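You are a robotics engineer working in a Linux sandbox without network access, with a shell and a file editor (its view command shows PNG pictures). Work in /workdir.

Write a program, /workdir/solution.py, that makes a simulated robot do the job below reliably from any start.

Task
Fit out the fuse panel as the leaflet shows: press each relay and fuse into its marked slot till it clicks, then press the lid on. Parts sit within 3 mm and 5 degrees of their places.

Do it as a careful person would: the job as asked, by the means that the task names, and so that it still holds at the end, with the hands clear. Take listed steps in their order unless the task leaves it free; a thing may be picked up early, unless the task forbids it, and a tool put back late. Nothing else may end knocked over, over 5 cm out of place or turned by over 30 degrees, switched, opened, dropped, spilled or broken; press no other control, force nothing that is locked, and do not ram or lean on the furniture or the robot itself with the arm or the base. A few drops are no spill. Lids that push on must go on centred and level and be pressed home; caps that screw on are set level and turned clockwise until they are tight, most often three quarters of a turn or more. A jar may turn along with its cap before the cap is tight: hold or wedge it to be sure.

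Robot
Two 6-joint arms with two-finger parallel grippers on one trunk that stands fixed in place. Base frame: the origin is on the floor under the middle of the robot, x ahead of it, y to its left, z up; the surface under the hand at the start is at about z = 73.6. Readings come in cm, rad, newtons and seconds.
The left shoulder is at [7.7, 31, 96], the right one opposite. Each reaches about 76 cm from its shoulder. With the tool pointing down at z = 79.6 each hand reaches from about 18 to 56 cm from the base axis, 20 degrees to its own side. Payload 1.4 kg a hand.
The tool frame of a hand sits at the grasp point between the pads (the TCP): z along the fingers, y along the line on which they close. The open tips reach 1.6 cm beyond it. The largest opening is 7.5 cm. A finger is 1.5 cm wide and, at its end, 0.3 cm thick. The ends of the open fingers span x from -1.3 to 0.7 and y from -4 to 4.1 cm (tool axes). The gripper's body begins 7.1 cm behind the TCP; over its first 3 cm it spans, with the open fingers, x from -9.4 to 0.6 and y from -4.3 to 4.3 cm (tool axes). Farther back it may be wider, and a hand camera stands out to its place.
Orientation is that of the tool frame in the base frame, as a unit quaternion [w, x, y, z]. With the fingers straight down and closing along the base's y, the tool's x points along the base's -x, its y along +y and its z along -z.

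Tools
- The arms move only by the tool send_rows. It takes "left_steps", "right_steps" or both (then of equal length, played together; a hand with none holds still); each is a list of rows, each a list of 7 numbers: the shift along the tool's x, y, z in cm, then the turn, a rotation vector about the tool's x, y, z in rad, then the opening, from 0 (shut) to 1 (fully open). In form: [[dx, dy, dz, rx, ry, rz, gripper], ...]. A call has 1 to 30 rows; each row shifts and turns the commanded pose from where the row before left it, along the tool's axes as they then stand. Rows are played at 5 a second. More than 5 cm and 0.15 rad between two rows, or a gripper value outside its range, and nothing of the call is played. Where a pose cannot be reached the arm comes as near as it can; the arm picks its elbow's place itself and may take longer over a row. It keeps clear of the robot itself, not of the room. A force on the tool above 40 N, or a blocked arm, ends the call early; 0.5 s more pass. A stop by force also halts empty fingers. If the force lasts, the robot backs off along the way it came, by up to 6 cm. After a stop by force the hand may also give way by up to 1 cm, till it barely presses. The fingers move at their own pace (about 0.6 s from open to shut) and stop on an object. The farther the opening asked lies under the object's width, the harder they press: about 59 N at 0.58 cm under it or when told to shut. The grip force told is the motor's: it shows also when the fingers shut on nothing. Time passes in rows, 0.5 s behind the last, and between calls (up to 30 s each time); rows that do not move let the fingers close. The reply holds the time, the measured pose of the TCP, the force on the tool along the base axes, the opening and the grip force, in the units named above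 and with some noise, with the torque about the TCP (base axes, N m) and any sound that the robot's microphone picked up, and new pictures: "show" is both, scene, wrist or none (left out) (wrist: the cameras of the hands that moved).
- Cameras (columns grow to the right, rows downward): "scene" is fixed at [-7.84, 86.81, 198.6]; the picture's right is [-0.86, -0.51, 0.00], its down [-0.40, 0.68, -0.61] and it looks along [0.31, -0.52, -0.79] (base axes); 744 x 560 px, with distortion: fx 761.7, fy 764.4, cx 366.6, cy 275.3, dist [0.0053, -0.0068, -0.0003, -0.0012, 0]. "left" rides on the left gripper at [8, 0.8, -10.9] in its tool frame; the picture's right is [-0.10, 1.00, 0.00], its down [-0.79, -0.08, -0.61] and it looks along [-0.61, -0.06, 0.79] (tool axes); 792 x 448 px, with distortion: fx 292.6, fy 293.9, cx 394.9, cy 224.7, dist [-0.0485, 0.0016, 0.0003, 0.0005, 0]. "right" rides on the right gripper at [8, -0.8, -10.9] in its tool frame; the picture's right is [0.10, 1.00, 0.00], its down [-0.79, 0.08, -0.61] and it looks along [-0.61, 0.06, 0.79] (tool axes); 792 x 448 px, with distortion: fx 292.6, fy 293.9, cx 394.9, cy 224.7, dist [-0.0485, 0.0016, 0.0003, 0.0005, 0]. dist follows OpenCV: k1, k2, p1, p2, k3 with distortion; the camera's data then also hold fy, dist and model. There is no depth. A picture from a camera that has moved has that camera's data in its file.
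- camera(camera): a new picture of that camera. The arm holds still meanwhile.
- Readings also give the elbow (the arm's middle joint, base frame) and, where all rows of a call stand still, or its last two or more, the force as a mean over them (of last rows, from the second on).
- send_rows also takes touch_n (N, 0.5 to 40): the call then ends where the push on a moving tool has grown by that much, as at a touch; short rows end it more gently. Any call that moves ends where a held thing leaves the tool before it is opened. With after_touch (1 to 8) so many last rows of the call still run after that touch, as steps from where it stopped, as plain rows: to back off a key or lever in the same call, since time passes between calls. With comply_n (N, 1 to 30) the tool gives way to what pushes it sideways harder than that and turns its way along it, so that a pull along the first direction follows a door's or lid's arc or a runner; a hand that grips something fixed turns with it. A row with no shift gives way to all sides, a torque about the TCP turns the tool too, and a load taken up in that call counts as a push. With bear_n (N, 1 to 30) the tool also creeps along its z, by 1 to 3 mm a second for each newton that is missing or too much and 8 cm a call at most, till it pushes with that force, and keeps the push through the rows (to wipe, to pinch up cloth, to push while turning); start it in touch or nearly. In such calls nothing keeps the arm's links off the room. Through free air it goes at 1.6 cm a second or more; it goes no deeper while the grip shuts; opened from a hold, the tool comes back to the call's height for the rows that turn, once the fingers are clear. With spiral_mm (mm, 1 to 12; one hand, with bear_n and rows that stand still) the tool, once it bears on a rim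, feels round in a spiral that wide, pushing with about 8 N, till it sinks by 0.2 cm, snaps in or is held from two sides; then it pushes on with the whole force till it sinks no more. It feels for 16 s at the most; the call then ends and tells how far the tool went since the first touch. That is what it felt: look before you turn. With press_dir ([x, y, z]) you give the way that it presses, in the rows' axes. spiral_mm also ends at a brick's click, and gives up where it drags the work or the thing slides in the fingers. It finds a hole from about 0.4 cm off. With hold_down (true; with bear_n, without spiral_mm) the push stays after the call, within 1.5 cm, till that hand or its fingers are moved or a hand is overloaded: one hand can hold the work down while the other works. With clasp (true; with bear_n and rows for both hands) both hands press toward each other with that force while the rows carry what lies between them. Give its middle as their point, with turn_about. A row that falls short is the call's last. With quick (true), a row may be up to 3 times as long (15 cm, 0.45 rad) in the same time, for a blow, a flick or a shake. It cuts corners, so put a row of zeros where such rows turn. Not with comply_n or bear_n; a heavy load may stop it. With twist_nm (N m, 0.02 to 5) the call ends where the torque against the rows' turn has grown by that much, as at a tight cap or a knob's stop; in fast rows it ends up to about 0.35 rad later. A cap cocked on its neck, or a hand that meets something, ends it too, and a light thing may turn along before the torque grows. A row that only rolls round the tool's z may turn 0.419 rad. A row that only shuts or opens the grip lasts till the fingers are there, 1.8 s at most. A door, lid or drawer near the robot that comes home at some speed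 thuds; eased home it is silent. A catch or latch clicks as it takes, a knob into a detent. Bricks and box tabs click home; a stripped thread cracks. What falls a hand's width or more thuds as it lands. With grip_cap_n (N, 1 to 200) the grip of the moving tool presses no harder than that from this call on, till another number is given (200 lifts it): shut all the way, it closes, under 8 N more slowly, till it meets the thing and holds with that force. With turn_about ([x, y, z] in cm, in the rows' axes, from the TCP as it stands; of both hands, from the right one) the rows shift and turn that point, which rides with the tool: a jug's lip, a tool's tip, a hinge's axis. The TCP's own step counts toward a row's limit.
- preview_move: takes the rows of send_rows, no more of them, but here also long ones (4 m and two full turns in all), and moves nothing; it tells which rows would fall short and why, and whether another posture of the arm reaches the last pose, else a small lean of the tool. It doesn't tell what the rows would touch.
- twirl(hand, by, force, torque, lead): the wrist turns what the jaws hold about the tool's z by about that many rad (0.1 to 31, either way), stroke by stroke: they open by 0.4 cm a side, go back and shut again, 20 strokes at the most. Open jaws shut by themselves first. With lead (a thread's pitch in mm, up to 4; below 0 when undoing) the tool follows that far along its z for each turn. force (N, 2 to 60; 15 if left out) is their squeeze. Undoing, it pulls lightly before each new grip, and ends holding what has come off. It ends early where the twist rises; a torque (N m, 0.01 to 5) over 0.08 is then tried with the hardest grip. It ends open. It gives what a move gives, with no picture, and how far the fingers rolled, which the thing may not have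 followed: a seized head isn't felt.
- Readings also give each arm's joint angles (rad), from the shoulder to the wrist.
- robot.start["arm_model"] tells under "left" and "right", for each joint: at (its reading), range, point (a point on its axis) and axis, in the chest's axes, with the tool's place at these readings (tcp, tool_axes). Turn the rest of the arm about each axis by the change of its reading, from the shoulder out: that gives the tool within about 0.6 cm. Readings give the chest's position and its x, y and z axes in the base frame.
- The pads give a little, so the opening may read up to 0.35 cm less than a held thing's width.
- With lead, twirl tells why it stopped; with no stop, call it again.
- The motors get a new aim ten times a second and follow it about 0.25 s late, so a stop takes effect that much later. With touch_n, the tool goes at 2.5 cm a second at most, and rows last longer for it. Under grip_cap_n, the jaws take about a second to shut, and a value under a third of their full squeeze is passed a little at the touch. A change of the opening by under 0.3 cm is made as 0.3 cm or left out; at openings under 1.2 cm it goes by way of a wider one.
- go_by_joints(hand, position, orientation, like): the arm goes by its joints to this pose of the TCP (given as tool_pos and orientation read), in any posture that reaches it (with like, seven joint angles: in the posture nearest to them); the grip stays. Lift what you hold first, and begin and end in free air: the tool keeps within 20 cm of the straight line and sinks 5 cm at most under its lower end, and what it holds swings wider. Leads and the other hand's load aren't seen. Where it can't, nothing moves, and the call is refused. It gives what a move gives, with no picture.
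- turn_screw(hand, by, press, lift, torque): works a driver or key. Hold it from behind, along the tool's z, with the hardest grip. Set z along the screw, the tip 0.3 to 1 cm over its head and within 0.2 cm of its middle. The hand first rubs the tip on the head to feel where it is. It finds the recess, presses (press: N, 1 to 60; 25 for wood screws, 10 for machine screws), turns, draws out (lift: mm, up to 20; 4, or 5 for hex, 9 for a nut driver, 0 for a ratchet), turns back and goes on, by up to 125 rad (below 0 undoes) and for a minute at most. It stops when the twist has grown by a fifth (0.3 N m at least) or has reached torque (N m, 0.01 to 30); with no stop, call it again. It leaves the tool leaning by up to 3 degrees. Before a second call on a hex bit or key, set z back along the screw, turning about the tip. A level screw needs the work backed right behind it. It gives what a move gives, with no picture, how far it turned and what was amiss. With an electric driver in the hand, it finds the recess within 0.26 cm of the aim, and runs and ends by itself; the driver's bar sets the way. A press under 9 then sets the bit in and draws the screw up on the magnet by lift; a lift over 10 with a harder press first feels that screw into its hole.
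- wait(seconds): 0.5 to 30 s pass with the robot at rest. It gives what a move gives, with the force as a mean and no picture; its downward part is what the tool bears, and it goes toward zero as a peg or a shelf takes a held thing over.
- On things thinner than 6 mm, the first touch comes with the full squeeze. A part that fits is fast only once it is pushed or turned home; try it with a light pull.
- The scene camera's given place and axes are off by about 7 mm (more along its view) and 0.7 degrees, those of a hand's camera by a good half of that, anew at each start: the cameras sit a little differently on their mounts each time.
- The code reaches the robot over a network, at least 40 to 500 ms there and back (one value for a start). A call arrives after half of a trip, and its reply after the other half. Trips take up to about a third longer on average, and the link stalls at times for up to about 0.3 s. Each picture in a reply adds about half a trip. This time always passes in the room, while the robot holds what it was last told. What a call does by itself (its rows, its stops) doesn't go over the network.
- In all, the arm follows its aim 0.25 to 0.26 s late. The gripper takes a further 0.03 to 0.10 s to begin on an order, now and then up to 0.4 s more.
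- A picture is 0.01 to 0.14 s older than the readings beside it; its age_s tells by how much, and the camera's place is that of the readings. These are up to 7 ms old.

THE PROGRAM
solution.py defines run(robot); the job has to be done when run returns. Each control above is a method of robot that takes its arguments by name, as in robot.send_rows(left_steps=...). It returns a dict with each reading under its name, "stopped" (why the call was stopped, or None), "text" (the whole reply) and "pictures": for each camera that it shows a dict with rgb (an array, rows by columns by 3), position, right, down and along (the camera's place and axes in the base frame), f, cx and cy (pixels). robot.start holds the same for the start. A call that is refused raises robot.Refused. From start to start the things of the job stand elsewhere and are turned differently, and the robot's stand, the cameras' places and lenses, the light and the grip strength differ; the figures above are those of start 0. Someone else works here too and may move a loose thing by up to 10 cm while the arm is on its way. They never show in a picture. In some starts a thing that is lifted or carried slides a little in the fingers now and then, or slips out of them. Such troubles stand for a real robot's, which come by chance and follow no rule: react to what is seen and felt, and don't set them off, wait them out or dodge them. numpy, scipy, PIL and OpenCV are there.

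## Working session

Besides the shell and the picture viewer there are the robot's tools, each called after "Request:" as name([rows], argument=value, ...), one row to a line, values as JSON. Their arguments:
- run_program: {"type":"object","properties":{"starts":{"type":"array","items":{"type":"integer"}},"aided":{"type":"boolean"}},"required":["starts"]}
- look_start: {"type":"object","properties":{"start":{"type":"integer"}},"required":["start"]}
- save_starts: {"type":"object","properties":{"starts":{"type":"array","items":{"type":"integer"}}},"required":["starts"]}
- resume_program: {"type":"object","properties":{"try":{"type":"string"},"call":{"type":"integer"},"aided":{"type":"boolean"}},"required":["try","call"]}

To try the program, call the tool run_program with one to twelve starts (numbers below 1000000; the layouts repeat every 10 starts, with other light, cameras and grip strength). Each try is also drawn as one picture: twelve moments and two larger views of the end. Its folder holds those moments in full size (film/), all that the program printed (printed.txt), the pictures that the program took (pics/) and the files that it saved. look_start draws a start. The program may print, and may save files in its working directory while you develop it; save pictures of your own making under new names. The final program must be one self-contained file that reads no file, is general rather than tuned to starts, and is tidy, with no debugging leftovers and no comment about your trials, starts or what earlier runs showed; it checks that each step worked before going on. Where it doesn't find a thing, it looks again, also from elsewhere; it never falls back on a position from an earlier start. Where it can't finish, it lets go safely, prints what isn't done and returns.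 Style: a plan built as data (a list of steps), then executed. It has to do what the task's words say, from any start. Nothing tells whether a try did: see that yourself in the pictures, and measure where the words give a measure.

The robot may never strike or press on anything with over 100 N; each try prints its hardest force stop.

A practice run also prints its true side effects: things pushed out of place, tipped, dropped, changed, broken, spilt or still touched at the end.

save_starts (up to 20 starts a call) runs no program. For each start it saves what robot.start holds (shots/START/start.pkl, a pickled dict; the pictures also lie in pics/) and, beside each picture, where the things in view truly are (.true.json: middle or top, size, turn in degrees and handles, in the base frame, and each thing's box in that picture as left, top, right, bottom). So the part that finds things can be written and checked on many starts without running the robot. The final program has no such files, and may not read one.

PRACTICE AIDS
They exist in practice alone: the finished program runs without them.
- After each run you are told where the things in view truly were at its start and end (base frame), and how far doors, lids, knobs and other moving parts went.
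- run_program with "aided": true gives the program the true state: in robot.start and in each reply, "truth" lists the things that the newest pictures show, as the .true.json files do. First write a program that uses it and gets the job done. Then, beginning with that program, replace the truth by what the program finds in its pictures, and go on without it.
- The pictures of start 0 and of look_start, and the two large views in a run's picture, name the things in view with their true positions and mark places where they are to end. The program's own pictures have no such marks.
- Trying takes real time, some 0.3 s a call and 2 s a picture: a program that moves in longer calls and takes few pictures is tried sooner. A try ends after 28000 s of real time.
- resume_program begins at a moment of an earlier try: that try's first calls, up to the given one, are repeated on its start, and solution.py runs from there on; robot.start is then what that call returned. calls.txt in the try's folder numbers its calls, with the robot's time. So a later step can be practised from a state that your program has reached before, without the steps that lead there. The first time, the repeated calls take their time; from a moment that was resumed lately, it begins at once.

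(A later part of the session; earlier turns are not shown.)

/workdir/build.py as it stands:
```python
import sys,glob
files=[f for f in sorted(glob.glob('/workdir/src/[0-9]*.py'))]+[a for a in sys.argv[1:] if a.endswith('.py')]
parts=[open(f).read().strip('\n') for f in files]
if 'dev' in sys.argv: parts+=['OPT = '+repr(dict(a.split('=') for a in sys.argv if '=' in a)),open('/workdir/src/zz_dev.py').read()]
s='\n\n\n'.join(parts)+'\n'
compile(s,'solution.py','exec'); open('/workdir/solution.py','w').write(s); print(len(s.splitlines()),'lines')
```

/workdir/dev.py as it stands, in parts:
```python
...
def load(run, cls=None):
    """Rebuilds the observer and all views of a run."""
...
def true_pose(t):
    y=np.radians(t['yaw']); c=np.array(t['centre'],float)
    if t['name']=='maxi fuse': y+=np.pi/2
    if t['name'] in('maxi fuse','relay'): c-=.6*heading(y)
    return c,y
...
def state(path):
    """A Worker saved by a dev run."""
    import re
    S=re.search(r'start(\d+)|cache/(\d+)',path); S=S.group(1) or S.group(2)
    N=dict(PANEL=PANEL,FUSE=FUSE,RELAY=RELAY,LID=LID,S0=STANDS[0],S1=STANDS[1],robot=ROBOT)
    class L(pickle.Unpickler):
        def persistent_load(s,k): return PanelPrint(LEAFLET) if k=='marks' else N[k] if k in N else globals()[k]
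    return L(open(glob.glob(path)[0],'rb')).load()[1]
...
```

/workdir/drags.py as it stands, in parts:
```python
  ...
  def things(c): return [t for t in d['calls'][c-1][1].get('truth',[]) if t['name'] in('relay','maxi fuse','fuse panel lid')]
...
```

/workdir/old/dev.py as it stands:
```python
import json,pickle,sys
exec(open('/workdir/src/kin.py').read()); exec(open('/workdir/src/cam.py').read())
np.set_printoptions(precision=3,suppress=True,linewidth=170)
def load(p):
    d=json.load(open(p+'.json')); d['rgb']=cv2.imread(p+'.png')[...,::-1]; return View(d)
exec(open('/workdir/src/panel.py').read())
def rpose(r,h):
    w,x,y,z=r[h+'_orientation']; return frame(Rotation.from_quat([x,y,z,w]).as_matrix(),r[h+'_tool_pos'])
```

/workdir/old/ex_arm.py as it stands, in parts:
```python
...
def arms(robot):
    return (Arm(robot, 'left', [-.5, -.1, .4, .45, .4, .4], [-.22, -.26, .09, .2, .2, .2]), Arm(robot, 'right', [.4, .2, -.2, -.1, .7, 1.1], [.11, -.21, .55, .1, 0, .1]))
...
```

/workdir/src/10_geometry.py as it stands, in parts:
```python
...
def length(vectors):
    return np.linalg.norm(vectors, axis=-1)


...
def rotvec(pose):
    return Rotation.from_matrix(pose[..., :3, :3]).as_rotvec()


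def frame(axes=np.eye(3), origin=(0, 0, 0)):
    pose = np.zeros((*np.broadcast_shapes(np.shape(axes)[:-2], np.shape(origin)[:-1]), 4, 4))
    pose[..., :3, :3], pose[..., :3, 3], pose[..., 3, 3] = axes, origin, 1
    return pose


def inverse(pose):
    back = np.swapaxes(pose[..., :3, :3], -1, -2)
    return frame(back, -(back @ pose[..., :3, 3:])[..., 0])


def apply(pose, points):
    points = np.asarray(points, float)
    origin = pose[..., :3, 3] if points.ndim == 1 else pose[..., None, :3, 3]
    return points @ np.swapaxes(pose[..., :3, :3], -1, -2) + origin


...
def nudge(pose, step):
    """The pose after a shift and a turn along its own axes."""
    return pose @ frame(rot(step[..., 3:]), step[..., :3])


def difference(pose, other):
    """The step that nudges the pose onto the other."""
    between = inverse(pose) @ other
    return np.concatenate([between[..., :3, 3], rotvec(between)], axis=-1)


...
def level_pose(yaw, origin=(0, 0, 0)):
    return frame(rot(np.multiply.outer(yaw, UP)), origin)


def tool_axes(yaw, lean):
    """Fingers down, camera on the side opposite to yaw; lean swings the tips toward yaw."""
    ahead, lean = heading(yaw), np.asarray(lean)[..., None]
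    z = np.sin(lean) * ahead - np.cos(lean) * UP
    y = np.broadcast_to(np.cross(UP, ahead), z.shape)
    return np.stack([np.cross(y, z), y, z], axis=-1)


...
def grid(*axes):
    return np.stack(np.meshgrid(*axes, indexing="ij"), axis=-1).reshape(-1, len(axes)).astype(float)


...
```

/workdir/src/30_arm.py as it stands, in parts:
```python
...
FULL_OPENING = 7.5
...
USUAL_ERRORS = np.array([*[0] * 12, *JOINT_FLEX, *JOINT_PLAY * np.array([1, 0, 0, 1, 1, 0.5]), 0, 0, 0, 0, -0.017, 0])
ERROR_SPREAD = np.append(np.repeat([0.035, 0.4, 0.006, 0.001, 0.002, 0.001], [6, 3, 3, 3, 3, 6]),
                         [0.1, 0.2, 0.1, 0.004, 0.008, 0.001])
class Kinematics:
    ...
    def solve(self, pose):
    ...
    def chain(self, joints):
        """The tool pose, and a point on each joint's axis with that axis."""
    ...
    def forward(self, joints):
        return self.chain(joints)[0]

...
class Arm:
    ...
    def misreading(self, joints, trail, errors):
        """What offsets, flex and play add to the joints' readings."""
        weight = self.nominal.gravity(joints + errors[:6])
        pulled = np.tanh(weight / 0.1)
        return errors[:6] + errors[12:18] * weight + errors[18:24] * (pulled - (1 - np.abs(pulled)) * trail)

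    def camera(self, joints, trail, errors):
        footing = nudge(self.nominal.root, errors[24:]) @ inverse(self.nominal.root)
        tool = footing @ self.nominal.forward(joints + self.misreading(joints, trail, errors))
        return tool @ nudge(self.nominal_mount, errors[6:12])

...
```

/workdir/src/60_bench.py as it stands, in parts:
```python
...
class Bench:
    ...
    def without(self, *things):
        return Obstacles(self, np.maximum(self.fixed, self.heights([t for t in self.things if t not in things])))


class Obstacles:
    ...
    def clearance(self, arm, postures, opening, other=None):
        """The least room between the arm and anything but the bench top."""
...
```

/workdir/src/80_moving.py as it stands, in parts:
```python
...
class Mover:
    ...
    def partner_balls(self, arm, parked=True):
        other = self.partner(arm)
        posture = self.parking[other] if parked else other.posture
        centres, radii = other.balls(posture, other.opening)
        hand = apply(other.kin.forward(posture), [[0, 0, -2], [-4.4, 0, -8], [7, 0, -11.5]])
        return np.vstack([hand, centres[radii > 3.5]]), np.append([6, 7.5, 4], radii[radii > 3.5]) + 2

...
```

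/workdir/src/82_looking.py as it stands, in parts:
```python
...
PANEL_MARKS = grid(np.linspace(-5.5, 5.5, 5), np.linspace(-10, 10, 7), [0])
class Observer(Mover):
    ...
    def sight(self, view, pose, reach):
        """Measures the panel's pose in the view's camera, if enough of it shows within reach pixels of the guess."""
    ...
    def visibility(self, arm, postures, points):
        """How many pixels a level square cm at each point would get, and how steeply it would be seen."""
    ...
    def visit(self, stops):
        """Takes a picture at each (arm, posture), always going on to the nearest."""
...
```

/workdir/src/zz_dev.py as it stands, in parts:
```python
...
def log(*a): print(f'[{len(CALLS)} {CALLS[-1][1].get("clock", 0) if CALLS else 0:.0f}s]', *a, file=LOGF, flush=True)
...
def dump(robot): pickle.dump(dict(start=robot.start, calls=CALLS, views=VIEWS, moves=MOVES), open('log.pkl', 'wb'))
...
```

```bash
cd /workdir
cat > ex30.py <<'EOF'
def experiment(W):
    stops=[]; W.views=[None]
    for arm in W.arms:
        draw=W.random.uniform; n=150000
        q=np.column_stack([draw(-1.2,1.2,n),draw(0,1.5,n),draw(.17,1.9,n),draw(-.6,1.7,n),draw(-.9,.9,n),draw(-1.9,1.9,n)])
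        T=arm.kin.forward(q); ok=(T[:,2,3]>W.bench.level+9)&(length(T[:,:3,3]-W.panel.place)<24)&(T[:,2,2]<-.3); q=q[ok][:4000]
        d=W.visibility(arm,q,apply(W.panel.pose,PANEL_MARKS))[0]; q=q[((d>0).mean(1)>.75)&(d.mean(1)>70)]
        q=q[W.bench.without().clearance(arm,q,FULL_OPENING,W.partner_balls(arm))>3.5]
        for e in np.append(np.linspace(.18,.9,22),np.linspace(.95,1.9,14)):
            i=np.abs(q[:,2]-e).argmin(); stops.append((arm,q[i])); q=np.delete(q,i,0)
    out=[]
    for v in W.visit(stops):
        if W.sight(v,W.panel.pose,30) or W.sight(v,W.panel.pose,0): out.append((v.arm.name,v.joints,v.trail,*v.sighting))
    log(len(out)); pickle.dump(out,open('sight.pkl','wb'))
EOF
python3 build.py dev cache=1 ex30.py
```

```text
2300 lines
```

Request:
run_program(starts=[12,8,57,15], aided=true)

```text
start 12: the program ran to its end; ended at 198 s after 75 calls; force stops 0; side effects: none; picture: runs/032_start12/film.png
truly, at the start (base frame, cm): relay middle [45.0, -19.6, 76.4], turned -12.0 degrees; relay middle [63.4, -12.4, 76.6], turned -88.0 degrees; relay middle [46.3, -29.2, 76.4], turned -85.0 degrees; relay middle [50.6, 3.6, 76.4], turned 49.0 degrees; relay middle [47.3, -3.3, 76.4], turned -63.0 degrees; maxi fuse middle [82.2, -4.0, 75.4], turned -4.0 degrees; maxi fuse middle [69.7, 19.4, 75.4], turned 167.0 degrees; maxi fuse middle [85.7, 32.3, 75.4], turned -97.0 degrees; maxi fuse middle [76.1, 27.5, 75.4], turned 154.0 degrees; maxi fuse middle [52.7, 11.6, 75.4], turned 102.0 degrees; maxi fuse middle [41.7, 10.3, 75.4], turned 3.0 degrees; maxi fuse middle [78.4, 14.1, 75.4], turned -16.0 degrees; maxi fuse middle [56.0, 19.4, 75.4], turned 96.0 degrees; maxi fuse middle [76.0, 22.1, 75.4], turned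 175.0 degrees; maxi fuse middle [41.9, 44.1, 75.4], turned -27.0 degrees; fuse panel lid middle [79.0, -29.8, 78.5], turned 96.0 degrees
truly, at the end (base frame, cm): relay middle [45.0, -19.6, 76.4], turned -12.0 degrees; relay middle [63.4, -12.4, 76.6], turned -88.0 degrees; relay middle [46.3, -29.2, 76.4], turned -85.0 degrees; relay middle [50.6, 3.6, 76.4], turned 49.0 degrees; relay middle [47.3, -3.3, 76.4], turned -63.0 degrees; maxi fuse middle [82.2, -4.0, 75.4], turned -4.0 degrees; maxi fuse middle [69.7, 19.4, 75.4], turned 167.0 degrees; maxi fuse middle [85.7, 32.3, 75.4], turned -97.0 degrees; maxi fuse middle [76.1, 27.5, 75.4], turned 154.0 degrees; maxi fuse middle [52.7, 11.6, 75.4], turned 102.0 degrees; maxi fuse middle [41.7, 10.3, 75.4], turned 3.0 degrees; maxi fuse middle [78.4, 14.1, 75.4], turned -16.0 degrees; maxi fuse middle [56.0, 19.4, 75.4], turned 96.0 degrees; maxi fuse middle [76.0, 22.1, 75.4], turned 175.0 degrees; maxi fuse middle [41.9, 44.1, 75.4], turned -27.0 degrees; fuse panel lid middle [79.0, -29.8, 78.5], turned 96.0 degrees

start 8: the program ran to its end; ended at 197 s after 74 calls; force stops 0; side effects: none; picture: runs/032_start8/film.png
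truly, at the start (base frame, cm): relay middle [62.7, -17.9, 75.9], turned -46.0 degrees; relay middle [46.4, -2.4, 75.9], turned -97.0 degrees; relay middle [68.1, -50.8, 75.9], turned -10.0 degrees; relay middle [54.6, -14.8, 75.9], turned -18.0 degrees; relay middle [49.4, -28.7, 75.9], turned -71.0 degrees; maxi fuse middle [86.5, 23.8, 75.0], turned 17.0 degrees; maxi fuse middle [47.9, -14.7, 75.0], turned 95.0 degrees; maxi fuse middle [82.5, 30.7, 75.0], turned 43.0 degrees; maxi fuse middle [76.0, 16.6, 75.0], turned -124.0 degrees; maxi fuse middle [56.0, 20.8, 75.0], turned -104.0 degrees; maxi fuse middle [80.7, 7.3, 75.0], turned -125.0 degrees; maxi fuse middle [65.0, 13.4, 75.2], turned 44.0 degrees; maxi fuse middle [55.9, 6.5, 75.0], turned -18.0 degrees; maxi fuse middle [86.6, 15.2, 75.0], turned 180.0 degrees; maxi fuse middle [43.3, 18.9, 75.0], turned -21.0 degrees; fuse panel lid middle [73.3, -30.6, 78.0], turned 87.0 degrees
truly, at the end (base frame, cm): relay middle [62.7, -17.9, 75.9], turned -46.0 degrees; relay middle [46.4, -2.4, 75.9], turned -97.0 degrees; relay middle [68.1, -50.8, 75.9], turned -10.0 degrees; relay middle [54.6, -14.8, 75.9], turned -18.0 degrees; relay middle [49.4, -28.7, 75.9], turned -71.0 degrees; maxi fuse middle [86.5, 23.8, 75.0], turned 17.0 degrees; maxi fuse middle [47.9, -14.7, 75.0], turned 95.0 degrees; maxi fuse middle [82.5, 30.7, 75.0], turned 43.0 degrees; maxi fuse middle [76.0, 16.6, 75.0], turned -124.0 degrees; maxi fuse middle [56.0, 20.8, 75.0], turned -104.0 degrees; maxi fuse middle [80.7, 7.3, 75.0], turned -125.0 degrees; maxi fuse middle [65.0, 13.4, 75.2], turned 44.0 degrees; maxi fuse middle [55.9, 6.5, 75.0], turned -18.0 degrees; maxi fuse middle [86.6, 15.2, 75.0], turned 180.0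 degrees; maxi fuse middle [43.3, 18.9, 75.0], turned -21.0 degrees; fuse panel lid middle [73.3, -30.6, 78.0], turned 87.0 degrees

start 57: the program ran to its end; ended at 190 s after 74 calls; force stops 0; side effects: none; picture: runs/032_start57/film.png
truly, at the start (base frame, cm): relay middle [54.0, -10.2, 76.1], turned 97.0 degrees; relay middle [49.1, -32.9, 76.1], turned 173.0 degrees; relay middle [47.4, -24.4, 76.1], turned 0.0 degrees; relay middle [62.6, -45.4, 76.1], turned -142.0 degrees; relay middle [53.9, 4.0, 76.1], turned -126.0 degrees; maxi fuse middle [53.4, 16.8, 75.2], turned 148.0 degrees; maxi fuse middle [53.3, 46.3, 75.2], turned -29.0 degrees; maxi fuse middle [74.5, 41.3, 75.2], turned 107.0 degrees; maxi fuse middle [41.1, 18.3, 75.2], turned 20.0 degrees; maxi fuse middle [54.6, -2.1, 75.2], turned 26.0 degrees; maxi fuse middle [69.9, 21.4, 75.2], turned 74.0 degrees; maxi fuse middle [51.0, 27.2, 75.2], turned 117.0 degrees; maxi fuse middle [69.6, 47.4, 75.2], turned 157.0 degrees; maxi fuse middle [78.3, 11.8, 75.2], turned 62.0 degrees; maxi fuse middle [42.4, 12.7, 75.2], turned 58.0 degrees; fuse panel lid middle [79.2, -31.8, 78.2], turned -67.0 degrees
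truly, at the end (base frame, cm): relay middle [54.0, -10.2, 76.1], turned 97.0 degrees; relay middle [49.1, -32.9, 76.1], turned 173.0 degrees; relay middle [47.4, -24.4, 76.1], turned 0.0 degrees; relay middle [62.6, -45.4, 76.1], turned -142.0 degrees; relay middle [53.9, 4.0, 76.1], turned -126.0 degrees; maxi fuse middle [53.4, 16.8, 75.2], turned 148.0 degrees; maxi fuse middle [53.3, 46.3, 75.2], turned -29.0 degrees; maxi fuse middle [74.5, 41.3, 75.2], turned 107.0 degrees; maxi fuse middle [41.1, 18.3, 75.2], turned 20.0 degrees; maxi fuse middle [54.6, -2.1, 75.2], turned 26.0 degrees; maxi fuse middle [69.9, 21.4, 75.2], turned 74.0 degrees; maxi fuse middle [51.0, 27.2, 75.2], turned 117.0 degrees; maxi fuse middle [69.6, 47.4, 75.2], turned 157.0 degrees; maxi fuse middle [78.3, 11.8, 75.2], turned 62.0 degrees; maxi fuse middle [42.4, 12.7, 75.2], turned 58.0 degrees; fuse panel lid middle [79.2, -31.8, 78.2], turned -67.0 degrees

start 15: the program ran to its end; ended at 228 s after 74 calls; force stops 0; side effects: none; picture: runs/032_start15/film.png
truly, at the start (base frame, cm): relay middle [53.9, -40.4, 75.8], turned -41.0 degrees; relay middle [40.8, 9.8, 75.8], turned 137.0 degrees; relay middle [31.8, -2.9, 75.8], turned -51.0 degrees; relay middle [67.6, -1.8, 75.8], turned 171.0 degrees; relay middle [47.8, -3.7, 76.1], turned -91.0 degrees; maxi fuse middle [43.2, 16.0, 74.9], turned -68.0 degrees; maxi fuse middle [40.2, -1.4, 74.9], turned 126.0 degrees; maxi fuse middle [42.2, 24.1, 74.9], turned -174.0 degrees; maxi fuse middle [66.9, 27.6, 74.9], turned 17.0 degrees; maxi fuse middle [62.3, 33.4, 74.9], turned 71.0 degrees; maxi fuse middle [37.0, 36.6, 74.9], turned 51.0 degrees; maxi fuse middle [56.0, 27.0, 74.9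], turned 61.0 degrees; maxi fuse middle [66.4, 19.7, 74.9], turned -5.0 degrees; maxi fuse middle [73.7, 42.6, 74.9], turned -104.0 degrees; maxi fuse middle [63.7, 42.9, 74.9], turned -44.0 degrees; fuse panel lid middle [59.1, -17.9, 77.9], turned -89.0 degrees
truly, at the end (base frame, cm): relay middle [53.9, -40.4, 75.8], turned -41.0 degrees; relay middle [40.8, 9.8, 75.8], turned 137.0 degrees; relay middle [31.8, -2.9, 75.8], turned -51.0 degrees; relay middle [67.6, -1.8, 75.8], turned 171.0 degrees; relay middle [47.8, -3.7, 76.1], turned -91.0 degrees; maxi fuse middle [43.2, 16.0, 74.9], turned -68.0 degrees; maxi fuse middle [40.2, -1.4, 74.9], turned 126.0 degrees; maxi fuse middle [42.2, 24.1, 74.9], turned -174.0 degrees; maxi fuse middle [66.9, 27.6, 74.9], turned 17.0 degrees; maxi fuse middle [62.3, 33.4, 74.9], turned 71.0 degrees; maxi fuse middle [37.0, 36.6, 74.9], turned 51.0 degrees; maxi fuse middle [56.0, 27.0, 74.9], turned 61.0 degrees; maxi fuse middle [66.4, 19.7, 74.9], turned -5.0 degrees; maxi fuse middle [73.7, 42.6, 74.9], turned -104.0 degrees; maxi fuse middle [63.7, 42.9, 74.9], turned -44.0 degrees; fuse panel lid middle [59.1, -17.9, 77.9], turned -89.0 degrees
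```

```bash
cd /workdir && tail -n 3 runs/032_start*/log.txt | cut -c1-200
```

```text
==> runs/032_start12/log.txt <==
[75 198s] 71
[75 198s] END real 241 cpu 29 MB 296

==> runs/032_start15/log.txt <==
[74 227s] 71
[74 227s] END real 253 cpu 28 MB 297

==> runs/032_start57/log.txt <==
[74 190s] 72
[74 190s] END real 231 cpu 28 MB 297

==> runs/032_start8/log.txt <==
[74 197s] 72
[74 197s] END real 239 cpu 28 MB 295
```

```bash
cd /workdir && cat > t11.py <<'EOF'
from dev import *
def to_truth(W,S):
    T={}
    for f in glob.glob(f'/workdir/shots/{S}/pics/*.true.json'):
        for t in json.load(open(f))['things']:
            if t['name'] in('relay','maxi fuse','fuse panel lid'): T[(t['name'],*t['centre'])]=true_pose(t)[0]
    P=np.array(list(T.values())); Q=np.array([t.place for t in W.bench.things[3:]])
    M=Q[length(P[:,None]-Q).argmin(1)]; p=P[:,0]+1j*P[:,1]; m=M[:,0]+1j*M[:,1]; w=np.ones(len(p))
    for _ in range(20):
        pc,mc=np.average(p,weights=w*w),np.average(m,weights=w*w); a=(w*w*(p-pc)*np.conj(m-mc)).sum(); a/=abs(a); b=pc-a*mc; w=1/(.2+abs(a*m+b-p))
    return level_pose(np.angle(a),[b.real,b.imag,np.median(P[:,2]-M[:,2])])
def data(S):
    W=state(f'cache/{S}.pkl'); D=pickle.load(open(f'runs/032_start{S}/sight.pkl','rb'))
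    return W,[[np.array(c) for c in zip(*sorted((d[1:] for d in D if d[0]==a.name),key=lambda d:d[0][2]))] for a in W.arms]
EOF
cat > /tmp/a.py <<'EOF'
from t11 import *
W,G=data(12); P=to_truth(W,12)@W.panel.pose
for a,(q,tr,loc,w) in list(zip(W.arms,G))[:1]:
    true=P@inverse(loc)@inverse(a.mount); read=a.nominal.forward(q); qt=a.nominal.solve(true)
    mine=to_truth(W,12)@a.camera(q,tr,a.errors)@inverse(a.mount)
    for i in range(len(q)): print(q[i],'dq',((qt-q)[i]*1000).round().astype(int),'dp',(true-read)[i,:3,3],'res',(true-mine)[i,:3,3])
EOF
python3 - < /tmp/a.py
```

```text
[-0.27  1.29  0.16  0.88 -0.57  1.22] dq [  -1  -47  131 -147   20  -56] dp [ 0.79  0.   -0.11] res [ 1.55  0.41 -1.11]
[-0.33  1.28  0.18  0.99 -0.3   0.35] dq [   0  -49  135 -148   21  -57] dp [ 0.94 -0.23 -0.21] res [ 1.45  0.44 -1.05]
[-0.48  1.09  0.25  1.27  0.01  1.36] dq [  -2  -68  164 -166   22  -59] dp [ 0.72 -0.18 -0.03] res [ 1.29  0.29 -0.84]
[-0.4   1.05  0.27  1.23 -0.17  1.47] dq [  -6  -69  161 -163   23  -59] dp [ 0.64 -0.3   0.12] res [ 1.28  0.28 -0.8 ]
[-0.35  1.14  0.35  1.27 -0.07  0.94] dq [   2  -61  144 -152   16  -60] dp [ 0.77 -0.08 -0.21] res [ 1.08  0.39 -0.73]
[-0.46  1.08  0.36  0.91  0.09  1.08] dq [  -6  -68  159 -160   24  -57] dp [ 0.24 -0.22  0.31] res [ 1.06  0.26 -0.72]
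[-0.2   1.2   0.39  1.04 -0.62 -1.31] dq [  -1  -61  145 -153   24  -57] dp [ 0.74  0.03 -0.14] res [ 1.05  0.23 -0.73]
[-0.4   1.05  0.45  1.11 -0.26 -0.28] dq [  -5  -67  150 -153   27  -61] dp [ 0.65 -0.42  0.04] res [ 0.91  0.24 -0.57]
[-0.43  1.01  0.49  0.79  0.02  1.23] dq [  -8  -72  156 -156   25  -58] dp [-0.1  -0.16  0.64] res [ 0.81  0.23 -0.5 ]
[-0.42  1.05  0.5   1.1  -0.02 -1.4 ] dq [  -8  -65  142 -145   25  -61] dp [ 0.65 -0.39  0.37] res [ 0.77  0.2  -0.5 ]
[-0.27  1.01  0.55  0.9  -0.66  1.65] dq [  -5  -71  150 -153   26  -60] dp [0.08 0.08 0.41] res [ 0.74  0.18 -0.5 ]
[-0.29  1.05  0.59  0.82 -0.29  1.86] dq [  -4  -69  145 -149   22  -59] dp [0.01 0.21 0.69] res [ 0.68  0.25 -0.44]
[-0.53  1.08  0.6   0.88  0.52  1.58] dq [ -16  -74  151 -148   26  -61] dp [-0.64 -0.43  0.67] res [ 0.42  0.14 -0.17]
[-0.25  1.06  0.64  0.72 -0.25  0.34] dq [  -4  -71  148 -149   25  -58] dp [ 0.07 -0.08  0.57] res [ 0.51  0.23 -0.4 ]
[-0.18  1.03  0.68  1.15 -0.51 -1.26] dq [ -10  -74  151 -156   25  -61] dp [ 0.29 -0.33 -0.04] res [ 0.45  0.04 -0.34]
[-0.64  0.97  0.71  0.98  0.55  1.86] dq [ -30  -75  146 -139   37  -71] dp [-1.14 -0.67  0.79] res [-0.04 -0.05 -0.02]
[-0.66  0.99  0.77  0.93  0.41  1.71] dq [ -24  -70  138 -138   36  -70] dp [-0.83 -0.44  0.78] res [0.02 0.04 0.06]
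[-0.62  1.05  0.79  0.6   0.46  1.82] dq [ -21  -70  139 -139   35  -62] dp [-1.09 -0.23  1.07] res [0.01 0.01 0.08]
[-0.6   0.92  0.82  0.5   0.57  1.2 ] dq [ -22  -74  138 -138   36  -58] dp [-1.24 -0.35  1.02] res [0.02 0.04 0.09]
[-0.31  0.94  0.85  0.53  0.05  0.77] dq [ -10  -81  151 -147   25  -58] dp [-0.65 -0.22  1.12] res [ 0.09  0.13 -0.03]
[-0.27  0.95  0.88  0.51 -0.35 -0.28] dq [ -17  -80  149 -146   33  -57] dp [-0.55 -0.62  1.03] res [ 0.04 -0.04 -0.05]
[-0.53  0.76  0.93  0.86  0.23  1.77] dq [ -27  -72  122 -125   34  -67] dp [-0.92 -0.62  1.08] res [ 0.03 -0.03  0.07]
[-0.57  0.71  1.    0.73 -0.01  1.84] dq [ -26  -65  109 -119   39  -65] dp [-0.85 -0.45  1.16] res [ 0.05 -0.07  0.04]
[-0.72  0.89  1.04  0.56  0.7   1.73] dq [ -25  -49   99 -116   39  -67] dp [-1.22 -0.3   0.81] res [ 0.07 -0.01 -0.01]
[-0.63  0.9   1.06  1.16  0.62  1.65] dq [ -25  -53  107 -116   27  -85] dp [-0.8  -0.46  0.26] res [-0.01  0.05 -0.05]
[-0.18  0.88  1.07  0.59 -0.46 -1.61] dq [ -14  -77  140 -145   29  -58] dp [-0.49 -0.33  0.97] res [-0.06 -0.05 -0.02]
[-0.29  0.93  1.1   0.12 -0.29  0.56] dq [ -16  -71  131 -136   31  -55] dp [-0.96 -0.46  1.4 ] res [-0.04 -0.    0.07]
[-0.47  0.98  1.12 -0.1   0.45  0.71] dq [ -22  -61  120 -138   34  -51] dp [-1.32 -0.5   1.42] res [-0.01  0.    0.13]
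[-0.31  0.78  1.18  0.42 -0.3   1.55] dq [ -17  -70  120 -129   29  -59] dp [-0.81 -0.29  1.32] res [0.02 0.02 0.1 ]
[-0.3   0.68  1.2   0.73 -0.24 -1.77] dq [ -15  -70  114 -125   31  -63] dp [-0.17 -0.26  1.03] res [ 0.07 -0.02 -0.01]
[-0.3   0.69  1.24  0.43 -0.43  1.75] dq [ -17  -70  114 -124   29  -61] dp [-0.85 -0.26  1.3 ] res [0.03 0.   0.07]
[-0.44  0.65  1.32  0.41 -0.09  1.84] dq [ -24  -63  104 -120   35  -62] dp [-0.96 -0.38  1.33] res [-0.01 -0.05  0.03]
[-0.18  0.72  1.34  0.45 -0.48 -1.75] dq [ -15  -68  113 -127   29  -60] dp [-0.5  -0.32  1.11] res [ 0.01 -0.08  0.04]
[-0.52  0.75  1.43  0.25  0.19  1.74] dq [ -25  -53   97 -119   34  -62] dp [-1.01 -0.39  1.26] res [-0.    0.    0.03]
[-0.34  0.67  1.48 -0.02 -0.27  1.81] dq [ -14  -61   96 -112   28  -57] dp [-1.06  0.08  1.65] res [0.08 0.06 0.13]
```

```bash
cd /workdir && cat > /tmp/a.py <<'EOF'
from t11 import *
from multiprocessing import Pool
np.set_printoptions(precision=3)
SP=ERROR_SPREAD.copy(); SP[24:]=[1.5,1.5,1.5,.02,.02,.02]
def corr(k,q,b,cap,order):
    T,P,A=k.chain(q); J=np.swapaxes(np.concatenate([np.cross(A,k.base-P),A],-1),-1,-2)
    d=np.linalg.solve(J,np.broadcast_to(b,q.shape)[...,None])[...,0]
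    return d*np.minimum(1,cap/np.linalg.norm(d,order,axis=-1,keepdims=True))
def cam(a,q,tr,e,cap,mix,order):
    q1=q+a.misreading(q,tr,e); d=0
    for _ in range(5): d=corr(a.nominal,q1+mix[0]*d-mix[1]*e[:6],e[24:],cap,order)
    return a.nominal.forward(q1+d)@nudge(a.nominal_mount,e[6:12])
def fit(S):
  W,G=data(S); P=to_truth(W,S)@W.panel.pose; out=''
  for order in (np.inf,2):
    def res(x,raw=False):
        t=[x[7:]]; R=[]
        for a,(q,tr,loc,w),e in zip(W.arms,G,USUAL_ERRORS+x[7:].reshape(2,-1)*SP):
            off=difference(level_pose(x[3],x[:3]),cam(a,q,tr,e,x[4],x[5:7],order)@loc); R.append(off)
            off=(w@off[...,None])[...,0]; t.append((off/(1+(off**2).sum(1,keepdims=True)/25)**.25).ravel())
        return R if raw else np.concatenate(t)
    x=np.concatenate([P[:3,3],rotvec(P)[2:],[.17,.5,.5],np.zeros(60)]); r=least_squares(res,x,x_scale='jac',max_nfev=40); x=r.x
    out+=f"{S} {order} cost {r.cost:.0f} cap,mix {x[4:7]} gauge {x[:3]-P[:3,3]} {x[3]-rotvec(P)[2]:.3f} rms {[np.sqrt((o[:,:3]**2).mean(0)).round(2) for o in res(x,1)]}\n"
    if order==np.inf:
        for e in USUAL_ERRORS+x[7:].reshape(2,-1)*SP: out+=f"     d {e[:6]} B {e[24:]}\n"
  return out
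with Pool(2) as p: print(''.join(p.map(fit,[12,8,57,15])))
EOF
cp /tmp/a.py t12.py; python3 t12.py
```

```text
12 inf cost 960 cap,mix [  0.07  -30.812  -1.983] gauge [ 0.237 -1.068 -0.564] -0.023 rms [array([0.26, 0.25, 0.26]), array([0.08, 0.14, 0.12])]
     d [-0.033 -0.045  0.047 -0.121  0.014 -0.055] B [-0.183 -0.037 -0.222  0.    -0.011  0.01 ]
     d [-0.011  0.011 -0.015  0.046 -0.029 -0.002] B [ 0.477  0.265 -0.128 -0.001 -0.003 -0.004]
12 2 cost 946 cap,mix [  0.086 -20.75   -2.327] gauge [ 0.263 -1.074 -0.423] -0.024 rms [array([0.26, 0.24, 0.3 ]), array([0.08, 0.13, 0.11])]
8 inf cost 398 cap,mix [  0.174 -15.486   0.849] gauge [-0.176  0.003  0.468] -0.002 rms [array([0.11, 0.09, 0.07]), array([0.09, 0.06, 0.07])]
     d [ 0.009 -0.006 -0.003  0.012 -0.034 -0.077] B [ 0.058  0.209 -0.215 -0.007 -0.016  0.006]
     d [-0.015 -0.015  0.01   0.01   0.039  0.064] B [ 0.022 -0.172 -0.064 -0.001 -0.007  0.002]
8 2 cost 363 cap,mix [  0.079 -12.092   0.04 ] gauge [-0.058  0.017  0.168] -0.001 rms [array([0.08, 0.06, 0.05]), array([0.09, 0.09, 0.07])]
57 inf cost 89 cap,mix [ 0.133  0.202 -0.441] gauge [-0.459  1.07   0.083] 0.012 rms [array([0.03, 0.03, 0.04]), array([0.02, 0.03, 0.03])]
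     d [ 0.004  0.012 -0.001  0.022 -0.011 -0.017] B [-0.217  0.397 -0.143  0.003 -0.02   0.012]
     d [ 0.003  0.014  0.003 -0.044  0.004 -0.003] B [-0.792  0.277  0.079 -0.003 -0.023  0.009]
57 2 cost 90 cap,mix [ 0.116 -0.094 -0.382] gauge [-0.011  0.675  0.155] 0.005 rms [array([0.02, 0.03, 0.04]), array([0.02, 0.03, 0.03])]
15 inf cost 149 cap,mix [ 0.134  0.408 -0.113] gauge [-0.037 -0.164  0.276] -0.003 rms [array([0.04, 0.06, 0.04]), array([0.03, 0.03, 0.04])]
     d [ 0.029  0.013 -0.01  -0.046 -0.018 -0.04 ] B [-1.177  0.082  0.21   0.003 -0.021 -0.023]
     d [-0.003 -0.001 -0.001 -0.011 -0.001  0.025] B [-0.318 -0.1    0.209 -0.004 -0.008 -0.001]
15 2 cost 150 cap,mix [ 0.179  0.407 -0.135] gauge [-0.076 -0.128  0.349] -0.003 rms [array([0.04, 0.06, 0.04]), array([0.03, 0.03, 0.04])]
```

```bash
cd /workdir && cat > /tmp/a.py <<'EOF'
from t11 import *
for S,k in ((8,0),(8,1),(12,1)):
    W,G=data(S); P=to_truth(W,S)@W.panel.pose; a=W.arms[k]; q,tr,loc,w=G[k]; print(S,a.name)
    true=P@inverse(loc)@inverse(a.mount); read=a.nominal.forward(q); qt=a.nominal.solve(true)
    mine=to_truth(W,S)@a.camera(q,tr,a.errors)@inverse(a.mount)
    for i in range(0,len(q),2): print(q[i],'dp',(true-read)[i,:3,3],'res',(true-mine)[i,:3,3],np.degrees(rotvec(true[i]@inverse(mine[i]))).round(1))
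EOF
python3 - < /tmp/a.py
```

```text
8 left
[-0.6   1.23  0.11  1.25 -0.01  1.9 ] dp [-0.01  1.22 -0.96] res [0.05 0.02 0.01] [ 0.1 -0.2 -0. ]
[-0.25  1.2   0.28  1.   -0.47 -0.5 ] dp [-0.18  0.39  0.11] res [ 0.02 -0.06  0.13] [0.1 0.  0.1]
[-0.47  1.14  0.33  1.29  0.06 -1.33] dp [ 0.22  0.38 -0.24] res [ 0.05 -0.06  0.07] [-0.  0.  0.]
[-0.43  1.11  0.38  0.81  0.06  0.73] dp [-0.28  0.42 -0.81] res [0.03 0.04 0.05] [ 0.1 -0.   0.2]
[-0.42  1.15  0.44  0.86  0.1  -0.14] dp [-0.19  0.32 -0.54] res [-0.   -0.02  0.01] [0. 0. 0.]
[-0.47  1.08  0.55  0.77 -0.07  0.53] dp [-0.22  0.77 -0.73] res [ 0.01 -0.   -0.02] [0.  0.1 0.1]
[-0.32  1.02  0.59  0.73 -0.39 -1.1 ] dp [ 0.02  0.44 -0.04] res [ 0.07 -0.11  0.03] [ 0.1 -0.  -0. ]
[-0.32  1.02  0.67  0.62 -0.2   0.37] dp [-0.36  0.45 -0.45] res [0.02 0.05 0.06] [-0.1  0.1  0. ]
[-0.47  0.88  0.73  0.58  0.28  0.93] dp [-0.09  0.46 -0.93] res [0.05 0.09 0.02] [-0.1  0.1 -0. ]
[-0.44  0.92  0.8   0.65 -0.16  1.3 ] dp [-0.32  0.77 -0.84] res [ 0.04  0.1  -0.03] [-0.2  0.1 -0. ]
[-0.37  0.94  0.82  0.26 -0.16 -1.68] dp [ 0.27  0.88 -0.22] res [ 0.11 -0.09  0.02] [ 0.1  0.1 -0.1]
[-0.31  1.03  0.89  0.2  -0.43  1.06] dp [-0.33  0.69 -0.74] res [ 0.1   0.07 -0.01] [-0.1  0.1 -0. ]
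[-0.22  0.86  0.98  0.73 -0.54 -1.57] dp [0.28 0.6  0.25] res [ 0.1  -0.07  0.11] [0.1 0.  0.1]
[-0.38  0.83  0.99  0.72 -0.32  1.8 ] dp [-0.27  0.91 -0.64] res [ 0.06  0.1  -0.  ] [-0.1  0.   0. ]
[-0.89  1.04  1.03  0.23  0.9   1.87] dp [ 0.64  1.19 -1.2 ] res [ 0.15 -0.01  0.02] [-0.   0.  -0.1]
[-0.24  0.85  1.09  0.5  -0.41 -1.58] dp [0.23 0.59 0.12] res [ 0.11 -0.08  0.04] [ 0.1  0.2 -0. ]
[-0.73  0.8   1.31  0.29  0.48  1.77] dp [ 0.25  1.18 -0.97] res [0.09 0.05 0.05] [-0.1  0.  -0.1]
[-0.55  0.79  1.43 -0.12  0.1   1.5 ] dp [ 0.01  0.79 -0.96] res [ 0.1   0.09 -0.04] [-0.1  0.2 -0.2]
8 right
[ 0.55  1.18  0.17  1.15 -0.27 -0.05] dp [-0.09 -0.4  -0.75] res [ 0.02 -0.01  0.01] [ 0.1 -0.   0.1]
[ 0.74  1.31  0.24  1.49 -0.64 -1.35] dp [-0.17 -1.06 -1.04] res [-0.02 -0.02 -0.02] [-0.  0.  0.]
[0.2  1.13 0.3  1.09 0.4  0.62] dp [-0.1  -0.51  0.  ] res [-0.05  0.01 -0.  ] [-0.1 -0.1  0. ]
[0.46 1.15 0.39 0.78 0.06 1.  ] dp [-0.08 -0.5  -0.37] res [-0.06  0.08  0.01] [-0.1 -0.2  0. ]
[ 0.34  1.14  0.44  0.71  0.18 -0.72] dp [-0.32 -0.31 -0.75] res [ 0.06 -0.   -0.02] [ 0. -0. -0.]
[ 0.41  1.09  0.51  0.61 -0.42 -0.86] dp [ 0.13 -0.49 -1.12] res [ 0.05  0.03 -0.1 ] [0.  0.1 0.1]
[ 0.87  1.07  0.58  0.97 -0.69 -1.81] dp [ 0.12 -0.96 -1.44] res [-0.03  0.03 -0.23] [-0.1  0.1  0.1]
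[ 0.6   1.08  0.65  0.28 -0.64  1.55] dp [ 0.3  -0.55 -0.64] res [-0.02 -0.01  0.01] [-0.1 -0.2  0.1]
[ 0.46  0.95  0.72  0.91 -0.09  1.68] dp [ 0.13 -0.65 -0.28] res [-0.03 -0.04  0.01] [-0.  -0.1  0.1]
[ 0.55  0.96  0.79  0.32 -0.09  1.28] dp [-0.02 -0.61 -0.5 ] res [-0.03 -0.03  0.01] [-0.1 -0.1  0. ]
[ 0.38  0.87  0.88  0.73  0.39 -1.79] dp [-0.18 -0.91 -0.6 ] res [ 0.06 -0.05  0.06] [-0. -0.  0.]
[0.24 0.84 0.94 0.76 0.31 1.82] dp [ 0.04 -0.48 -0.07] res [-0.03  0.02 -0.04] [-0.1 -0.2 -0. ]
[ 0.22  0.9   1.1  -0.06  0.51  1.34] dp [-0.2  -0.76 -0.09] res [-0.04  0.02  0.03] [-0.1 -0.2 -0.1]
[ 0.73  0.81  1.21  0.36 -0.79 -1.59] dp [ 0.15 -0.53 -1.06] res [0.04 0.05 0.03] [-0.   0.   0.1]
[0.2  0.89 1.26 0.19 0.59 1.39] dp [-0.05 -0.77  0.08] res [-0.07  0.04 -0.07] [-0.1  0.   0. ]
[ 0.59  0.73  1.3   0.08 -0.25 -1.71] dp [ 0.02 -0.46 -1.01] res [ 0.07  0.02 -0.02] [-0.1  0.1  0.1]
[ 0.56  0.68  1.55 -0.08 -0.03 -1.88] dp [-0.1  -0.56 -0.9 ] res [ 0.02  0.03 -0.05] [-0.1  0.1  0. ]
[ 0.33  0.8   1.61 -0.49  0.42 -1.96] dp [-0.11 -0.58 -0.7 ] res [ 0.02 -0.05  0.01] [-0.   0.2 -0. ]
12 right
[ 0.75  1.27  0.17  0.89 -0.72  1.67] dp [ 0.09 -1.18 -1.83] res [-0.35 -0.58 -0.5 ] [-0.3  0.6 -0.4]
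[ 0.56  1.15  0.26  1.22 -0.02  1.71] dp [-0.1  -1.13 -1.6 ] res [-0.35 -0.52 -0.36] [-0.2  0.4 -0.4]
[0.24 1.1  0.34 1.03 0.47 0.68] dp [-0.26 -0.35 -1.49] res [-0.43 -0.44 -0.3 ] [-0.2  0.3 -0.5]
[ 0.56  1.12  0.38  0.88 -0.32 -0.43] dp [-0.16 -0.57 -1.16] res [-0.22 -0.28 -0.16] [-0.   0.2 -0.2]
[ 0.27  1.21  0.45  0.49  0.53 -0.64] dp [ 0.   -0.26 -1.74] res [-0.26 -0.36 -0.23] [ 0.   0.3 -0.4]
[ 0.44  1.07  0.52  0.57 -0.37 -0.78] dp [ 0.1  -0.02 -1.33] res [-0.06 -0.02 -0.13] [-0.1  0.3  0.1]
[ 0.9   1.04  0.6   0.92 -0.63 -1.74] dp [ 0.56 -0.68 -0.77] res [ 0.04 -0.03  0.04] [ 0.  -0.1  0. ]
[0.41 0.93 0.66 0.83 0.51 0.15] dp [ 0.24 -0.49 -1.29] res [-0.06 -0.08 -0.07] [-0.  -0.1  0. ]
[ 0.89  1.01  0.74  1.24 -0.71 -1.54] dp [ 0.51 -0.46 -0.21] res [-0.02  0.05 -0.04] [0.1 0.  0. ]
[ 0.58  0.95  0.8   0.27 -0.03  1.35] dp [ 0.58 -0.33 -1.81] res [-0.03 -0.04 -0.03] [-0.1  0.   0. ]
[ 0.42  0.86  0.86  0.71  0.44 -1.72] dp [ 0.18 -0.2  -1.28] res [0.02 0.   0.06] [-0.1 -0.1 -0.1]
[0.26 0.83 0.95 0.71 0.38 1.9 ] dp [ 0.24  0.1  -1.37] res [-0.01  0.03 -0.03] [-0.  -0.1 -0.1]
[ 0.53  0.85  1.09  0.18 -0.16  0.19] dp [ 0.33 -0.55 -1.36] res [ 0.01 -0.01  0.02] [-0.1 -0.  -0. ]
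[ 0.49  0.78  1.23 -0.12 -0.29 -1.17] dp [ 0.62 -0.33 -1.41] res [ 0.1  -0.03 -0.02] [ 0.   0.2 -0. ]
[ 0.42  0.72  1.31 -0.03  0.04 -1.02] dp [ 0.39 -0.11 -1.46] res [ 0.04 -0.   -0.01] [ 0.1  0.2 -0. ]
[ 0.41  0.7   1.41 -0.22  0.4  -1.39] dp [ 0.67  0.02 -1.64] res [ 0.09 -0.   -0.01] [-0.1  0.2 -0.1]
[ 0.59  0.67  1.56 -0.14  0.05 -1.81] dp [ 0.66 -0.46 -1.46] res [ 0.08  0.   -0.01] [-0.1  0.1 -0.1]
[ 0.36  0.79  1.62 -0.55  0.48 -1.89] dp [ 0.85  0.11 -1.54] res [0.07 0.02 0.06] [-0.   0.2 -0. ]
```

```bash
cd /workdir && cat > /tmp/a.py <<'EOF'
from t11 import *
for S in (30,1,12,43,64,15,16,57,8,79):
    W=state(f'cache/{S}.pkl'); M=to_truth(W,S)
    for a in W.arms:
        sg=np.sign(a.kin.base[1]); P=grid([28,36,44],sg*np.array([5,20,35]),[78,88]); T=frame(tool_axes(0.,0.),P); q=a.nominal.solve(T); 
        d=(M@a.camera(q,0,a.errors)@inverse(a.mount)-T)[:,:3,3]
        B=M@a.kin.root@inverse(a.nominal.root)
        print(S,a.name[0],'mean',d.mean(0),'sd',d.std(0),'t',apply(B,a.kin.base)-a.kin.base,'r',(1000*rotvec(B)).round(),'d',(1000*a.errors[:6]).round())
EOF
python3 - < /tmp/a.py
```

```text
30 l mean [ 0.13  0.12 -0.09] sd [0.06 0.16 0.12] t [ 0.3   0.1  -0.23] r [  2. -22.  -6.] d [  5.  13.  -7.  14.  -3. -13.]
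30 r mean [ 0.07 -0.04 -0.17] sd [0.04 0.04 0.07] t [-0.06 -0.08 -0.2 ] r [  0. -16.  -6.] d [ 5.  6.  1. -6. -3. 29.]
1 l mean [ 0.24  0.11 -0.16] sd [0.06 0.27 0.04] t [ 0.93 -0.07 -0.46] r [-0. -7. -2.] d [ 3. -2. -6. 38. -9. 14.]
1 r mean [ 0.2  -0.27 -0.27] sd [0.14 0.33 0.15] t [ 0.83  0.14 -0.49] r [ -2. -27.  -2.] d [  6.   7.   8.  24. -17.  -1.]
12 l mean [-0.03 -0.54 -0.23] sd [0.12 0.54 0.09] t [-1.83 -0.08 -0.17] r [  4. -16.  50.] d [-52.  -6.   5. -85.  14. -55.]
12 r mean [ 0.18 -0.43 -0.1 ] sd [0.14 0.4  0.11] t [ 1.18 -0.03 -0.24] r [  3. -19.  50.] d [-40.  13.  -1.  45. -26.  -0.]
43 l mean [-0.04 -0.19 -0.21] sd [0.14 0.35 0.06] t [-1.33  0.15 -0.23] r [ -0. -18.  29.] d [-28.   9.  -9. -48.  -6.  -5.]
43 r mean [ 0.2  -0.15 -0.18] sd [0.08 0.14 0.06] t [ 0.44  0.12 -0.37] r [  2. -15.  29.] d [-24.   9.  -8.  21. -16. -17.]
64 l mean [ 0.12  0.19 -0.18] sd [0.07 0.29 0.05] t [ 0.66  0.08 -0.53] r [ -1. -21. -10.] d [ 15.   7.  -0.  27. -22.  22.]
64 r mean [ 0.05 -0.06 -0.26] sd [0.04 0.1  0.05] t [ 0.05 -0.06 -0.35] r [  1. -19. -10.] d [  6.  -0.  10. -11.  12.  -4.]
15 l mean [ 0.02 -0.27 -0.06] sd [0.13 0.31 0.08] t [-1.22  0.15 -0.1 ] r [  3. -21.  18.] d [-10.  13. -13. -44. -19. -40.]
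15 r mean [ 0.05 -0.04 -0.11] sd [0.03 0.02 0.06] t [-0.12 -0.13 -0.08] r [-0. -9. 18.] d [-18.  -2.  -1. -12.  -3.  26.]
16 l mean [ 0.15  0.44 -0.18] sd [0.09 0.5  0.14] t [ 1.22 -0.02 -0.5 ] r [  7. -25.  -7.] d [ 14.  21.  -7.  54. -37.  83.]
16 r mean [ 0.12 -0.31 -0.27] sd [0.06 0.33 0.07] t [ 0.76 -0.19 -0.4 ] r [  1. -22.  -7.] d [  3.   9.   5.  19.  23. -25.]
57 l mean [ 0.16  0.16 -0.18] sd [0.07 0.22 0.1 ] t [ 0.55  0.09 -0.32] r [  2. -17. -19.] d [ 23.  10.  -8.  25.  -9. -18.]
57 r mean [ 0.02  0.09 -0.22] sd [0.07 0.12 0.12] t [-0.63 -0.04 -0.2 ] r [ -3. -26. -19.] d [ 20.   4.  10. -40.   5.  -2.]
8 l mean [ 0.12  0.04 -0.14] sd [0.06 0.15 0.11] t [-0.01  0.52 -0.16] r [  1. -28.   3.] d [  9.  23.  -9.   1. -36. -86.]
8 r mean [ 0.09 -0.02 -0.07] sd [0.12 0.11 0.08] t [ 0.18 -0.59 -0.12] r [ -5. -10.   3.] d [-10.  -0.  -5.   1.  40.  70.]
79 l mean [ 0.18  0.02 -0.08] sd [0.06 0.35 0.09] t [ 0.92  0.21 -0.18] r [ -0. -23. -33.] d [ 32.  10.   4.  22. -18. -30.]
79 r mean [-0.03  0.22 -0.03] sd [0.1  0.35 0.04] t [-1.1  -0.14 -0.16] r [  4.  -8. -33.] d [ 41.  -5.  -3. -46. -24.  41.]
```

```bash
cd /workdir && cat > t12.py <<'EOF'
from t11 import *
from multiprocessing import Pool
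np.set_printoptions(precision=3)
SP=ERROR_SPREAD.copy(); SP[24:]=[1.5,1.,.3,.004,.008,.012]; SP[:3]=.015
def corr(k,q,b,cap,order):
    T,P,A=k.chain(q); J=np.swapaxes(np.concatenate([np.cross(A,k.base-P),A],-1),-1,-2)
    d=np.linalg.solve(J,np.broadcast_to(b,q.shape)[...,None])[...,0]
    return d*np.minimum(1,cap/np.linalg.norm(d,order,axis=-1,keepdims=True))
def cam(a,q,tr,e,cap,mix,order):
    q1=q+a.misreading(q,tr,e); d=0
    for _ in range(4): d=corr(a.nominal,q1+mix*d,e[24:],cap,order)
    return a.nominal.forward(q1+d)@nudge(a.nominal_mount,e[6:12])
def fit(arg):
    S,order,cap,mix=arg
    W,G=data(S); M=to_truth(W,S); P=M@W.panel.pose; E=[]
    for a in W.arms:
        e=a.errors.copy(); e[24:]=difference(a.nominal.root,M@a.kin.root); e[0]+=e[29]; e[29]=0; E.append((e-USUAL_ERRORS)/SP)
    def res(x,raw=False):
        t=[x[5:]]; R=[]
        for a,(q,tr,loc,w),e in zip(W.arms,G,USUAL_ERRORS+x[5:].reshape(2,-1)*SP):
            off=difference(level_pose(x[3],x[:3]),cam(a,q,tr,e,x[4],mix,order)@loc); R.append(off)
            off=(w@off[...,None])[...,0]; t.append((off/(1+(off**2).sum(1,keepdims=True)/25)**.25).ravel())
        return R if raw else np.concatenate(t)
    x=np.concatenate([P[:3,3],rotvec(P)[2:],[cap],*E]); r=least_squares(res,x,x_scale='jac',max_nfev=40); x=r.x
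    out=f"{arg} cost {r.cost:.0f} cap {x[4]:.3f} gauge {x[:3]-P[:3,3]} {x[3]-rotvec(P)[2]:.3f} rms {np.array([np.sqrt((o[:,:3]**2).mean(0)).round(2) for o in res(x,1)]).ravel()}\n"
    if mix==.5:
        for e in USUAL_ERRORS+x[5:].reshape(2,-1)*SP: out+=f"     d {e[:6]} B {e[24:]}\n"
    return out
with Pool(2) as p: print(''.join(p.map(fit,[(S,o,c,m) for S in (12,15) for o,c in ((np.inf,.15),(2,.18)) for m in (0,.5,1)])))
EOF
python3 t12.py
```

```text
(12, inf, 0.15, 0) cost 116 cap 0.143 gauge [-0.074 -0.03   0.113] -0.001 rms [0.03 0.03 0.04 0.03 0.03 0.05]
(12, inf, 0.15, 0.5) cost 127 cap 0.142 gauge [-0.08  -0.091  0.155] -0.002 rms [0.02 0.03 0.04 0.03 0.04 0.05]
     d [ 0.005  0.009  0.002 -0.09   0.014 -0.056] B [-1.945  0.013  0.364  0.003 -0.019 -0.01 ]
     d [-0.008  0.009 -0.001  0.049 -0.028 -0.001] B [ 1.032 -0.005 -0.212  0.003 -0.015  0.016]
(12, inf, 0.15, 1) cost 154 cap 0.130 gauge [-0.091 -0.238  0.226] -0.005 rms [0.03 0.03 0.05 0.04 0.05 0.06]
(12, 2, 0.18, 0) cost 118 cap 0.185 gauge [-0.068  0.046  0.108] 0.000 rms [0.03 0.03 0.04 0.03 0.03 0.05]
(12, 2, 0.18, 0.5) cost 132 cap 0.184 gauge [-0.082 -0.017  0.18 ] -0.001 rms [0.03 0.03 0.04 0.04 0.04 0.05]
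     d [ 0.007  0.008  0.003 -0.091  0.014 -0.057] B [-1.961  0.016  0.399  0.003 -0.019 -0.01 ]
     d [-0.007  0.008 -0.001  0.049 -0.028 -0.001] B [ 1.083 -0.007 -0.159  0.002 -0.014  0.016]
(12, 2, 0.18, 1) cost 165 cap 0.169 gauge [-0.094 -0.167  0.259] -0.004 rms [0.04 0.03 0.05 0.05 0.05 0.06]
(15, inf, 0.15, 0) cost 157 cap 0.133 gauge [ 0.031 -0.068  0.22 ] -0.000 rms [0.04 0.07 0.04 0.03 0.03 0.04]
(15, inf, 0.15, 0.5) cost 153 cap 0.130 gauge [-0.081 -0.337  0.28 ] -0.006 rms [0.04 0.06 0.04 0.03 0.03 0.04]
     d [ 0.026  0.012 -0.01  -0.045 -0.017 -0.04 ] B [-1.16   0.099  0.192  0.002 -0.021 -0.024]
     d [-0.001  0.001 -0.001 -0.011 -0.001  0.025] B [-0.509 -0.111  0.205 -0.003 -0.009 -0.006]
(15, inf, 0.15, 1) cost 159 cap 0.113 gauge [ 0.065 -0.182  0.363] -0.003 rms [0.04 0.06 0.04 0.03 0.03 0.04]
(15, 2, 0.18, 0) cost 158 cap 0.175 gauge [ 0.005 -0.04   0.244] -0.000 rms [0.04 0.07 0.04 0.03 0.03 0.04]
(15, 2, 0.18, 0.5) cost 154 cap 0.174 gauge [-0.132 -0.338  0.338] -0.007 rms [0.04 0.06 0.04 0.03 0.03 0.04]
     d [ 0.027  0.012 -0.01  -0.045 -0.018 -0.04 ] B [-1.198  0.125  0.25   0.002 -0.021 -0.025]
     d [-0.001  0.    -0.001 -0.011 -0.001  0.025] B [-0.579 -0.085  0.256 -0.003 -0.009 -0.007]
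(15, 2, 0.18, 1) cost 161 cap 0.153 gauge [ 0.028 -0.158  0.441] -0.003 rms [0.05 0.06 0.04 0.03 0.03 0.04]
```

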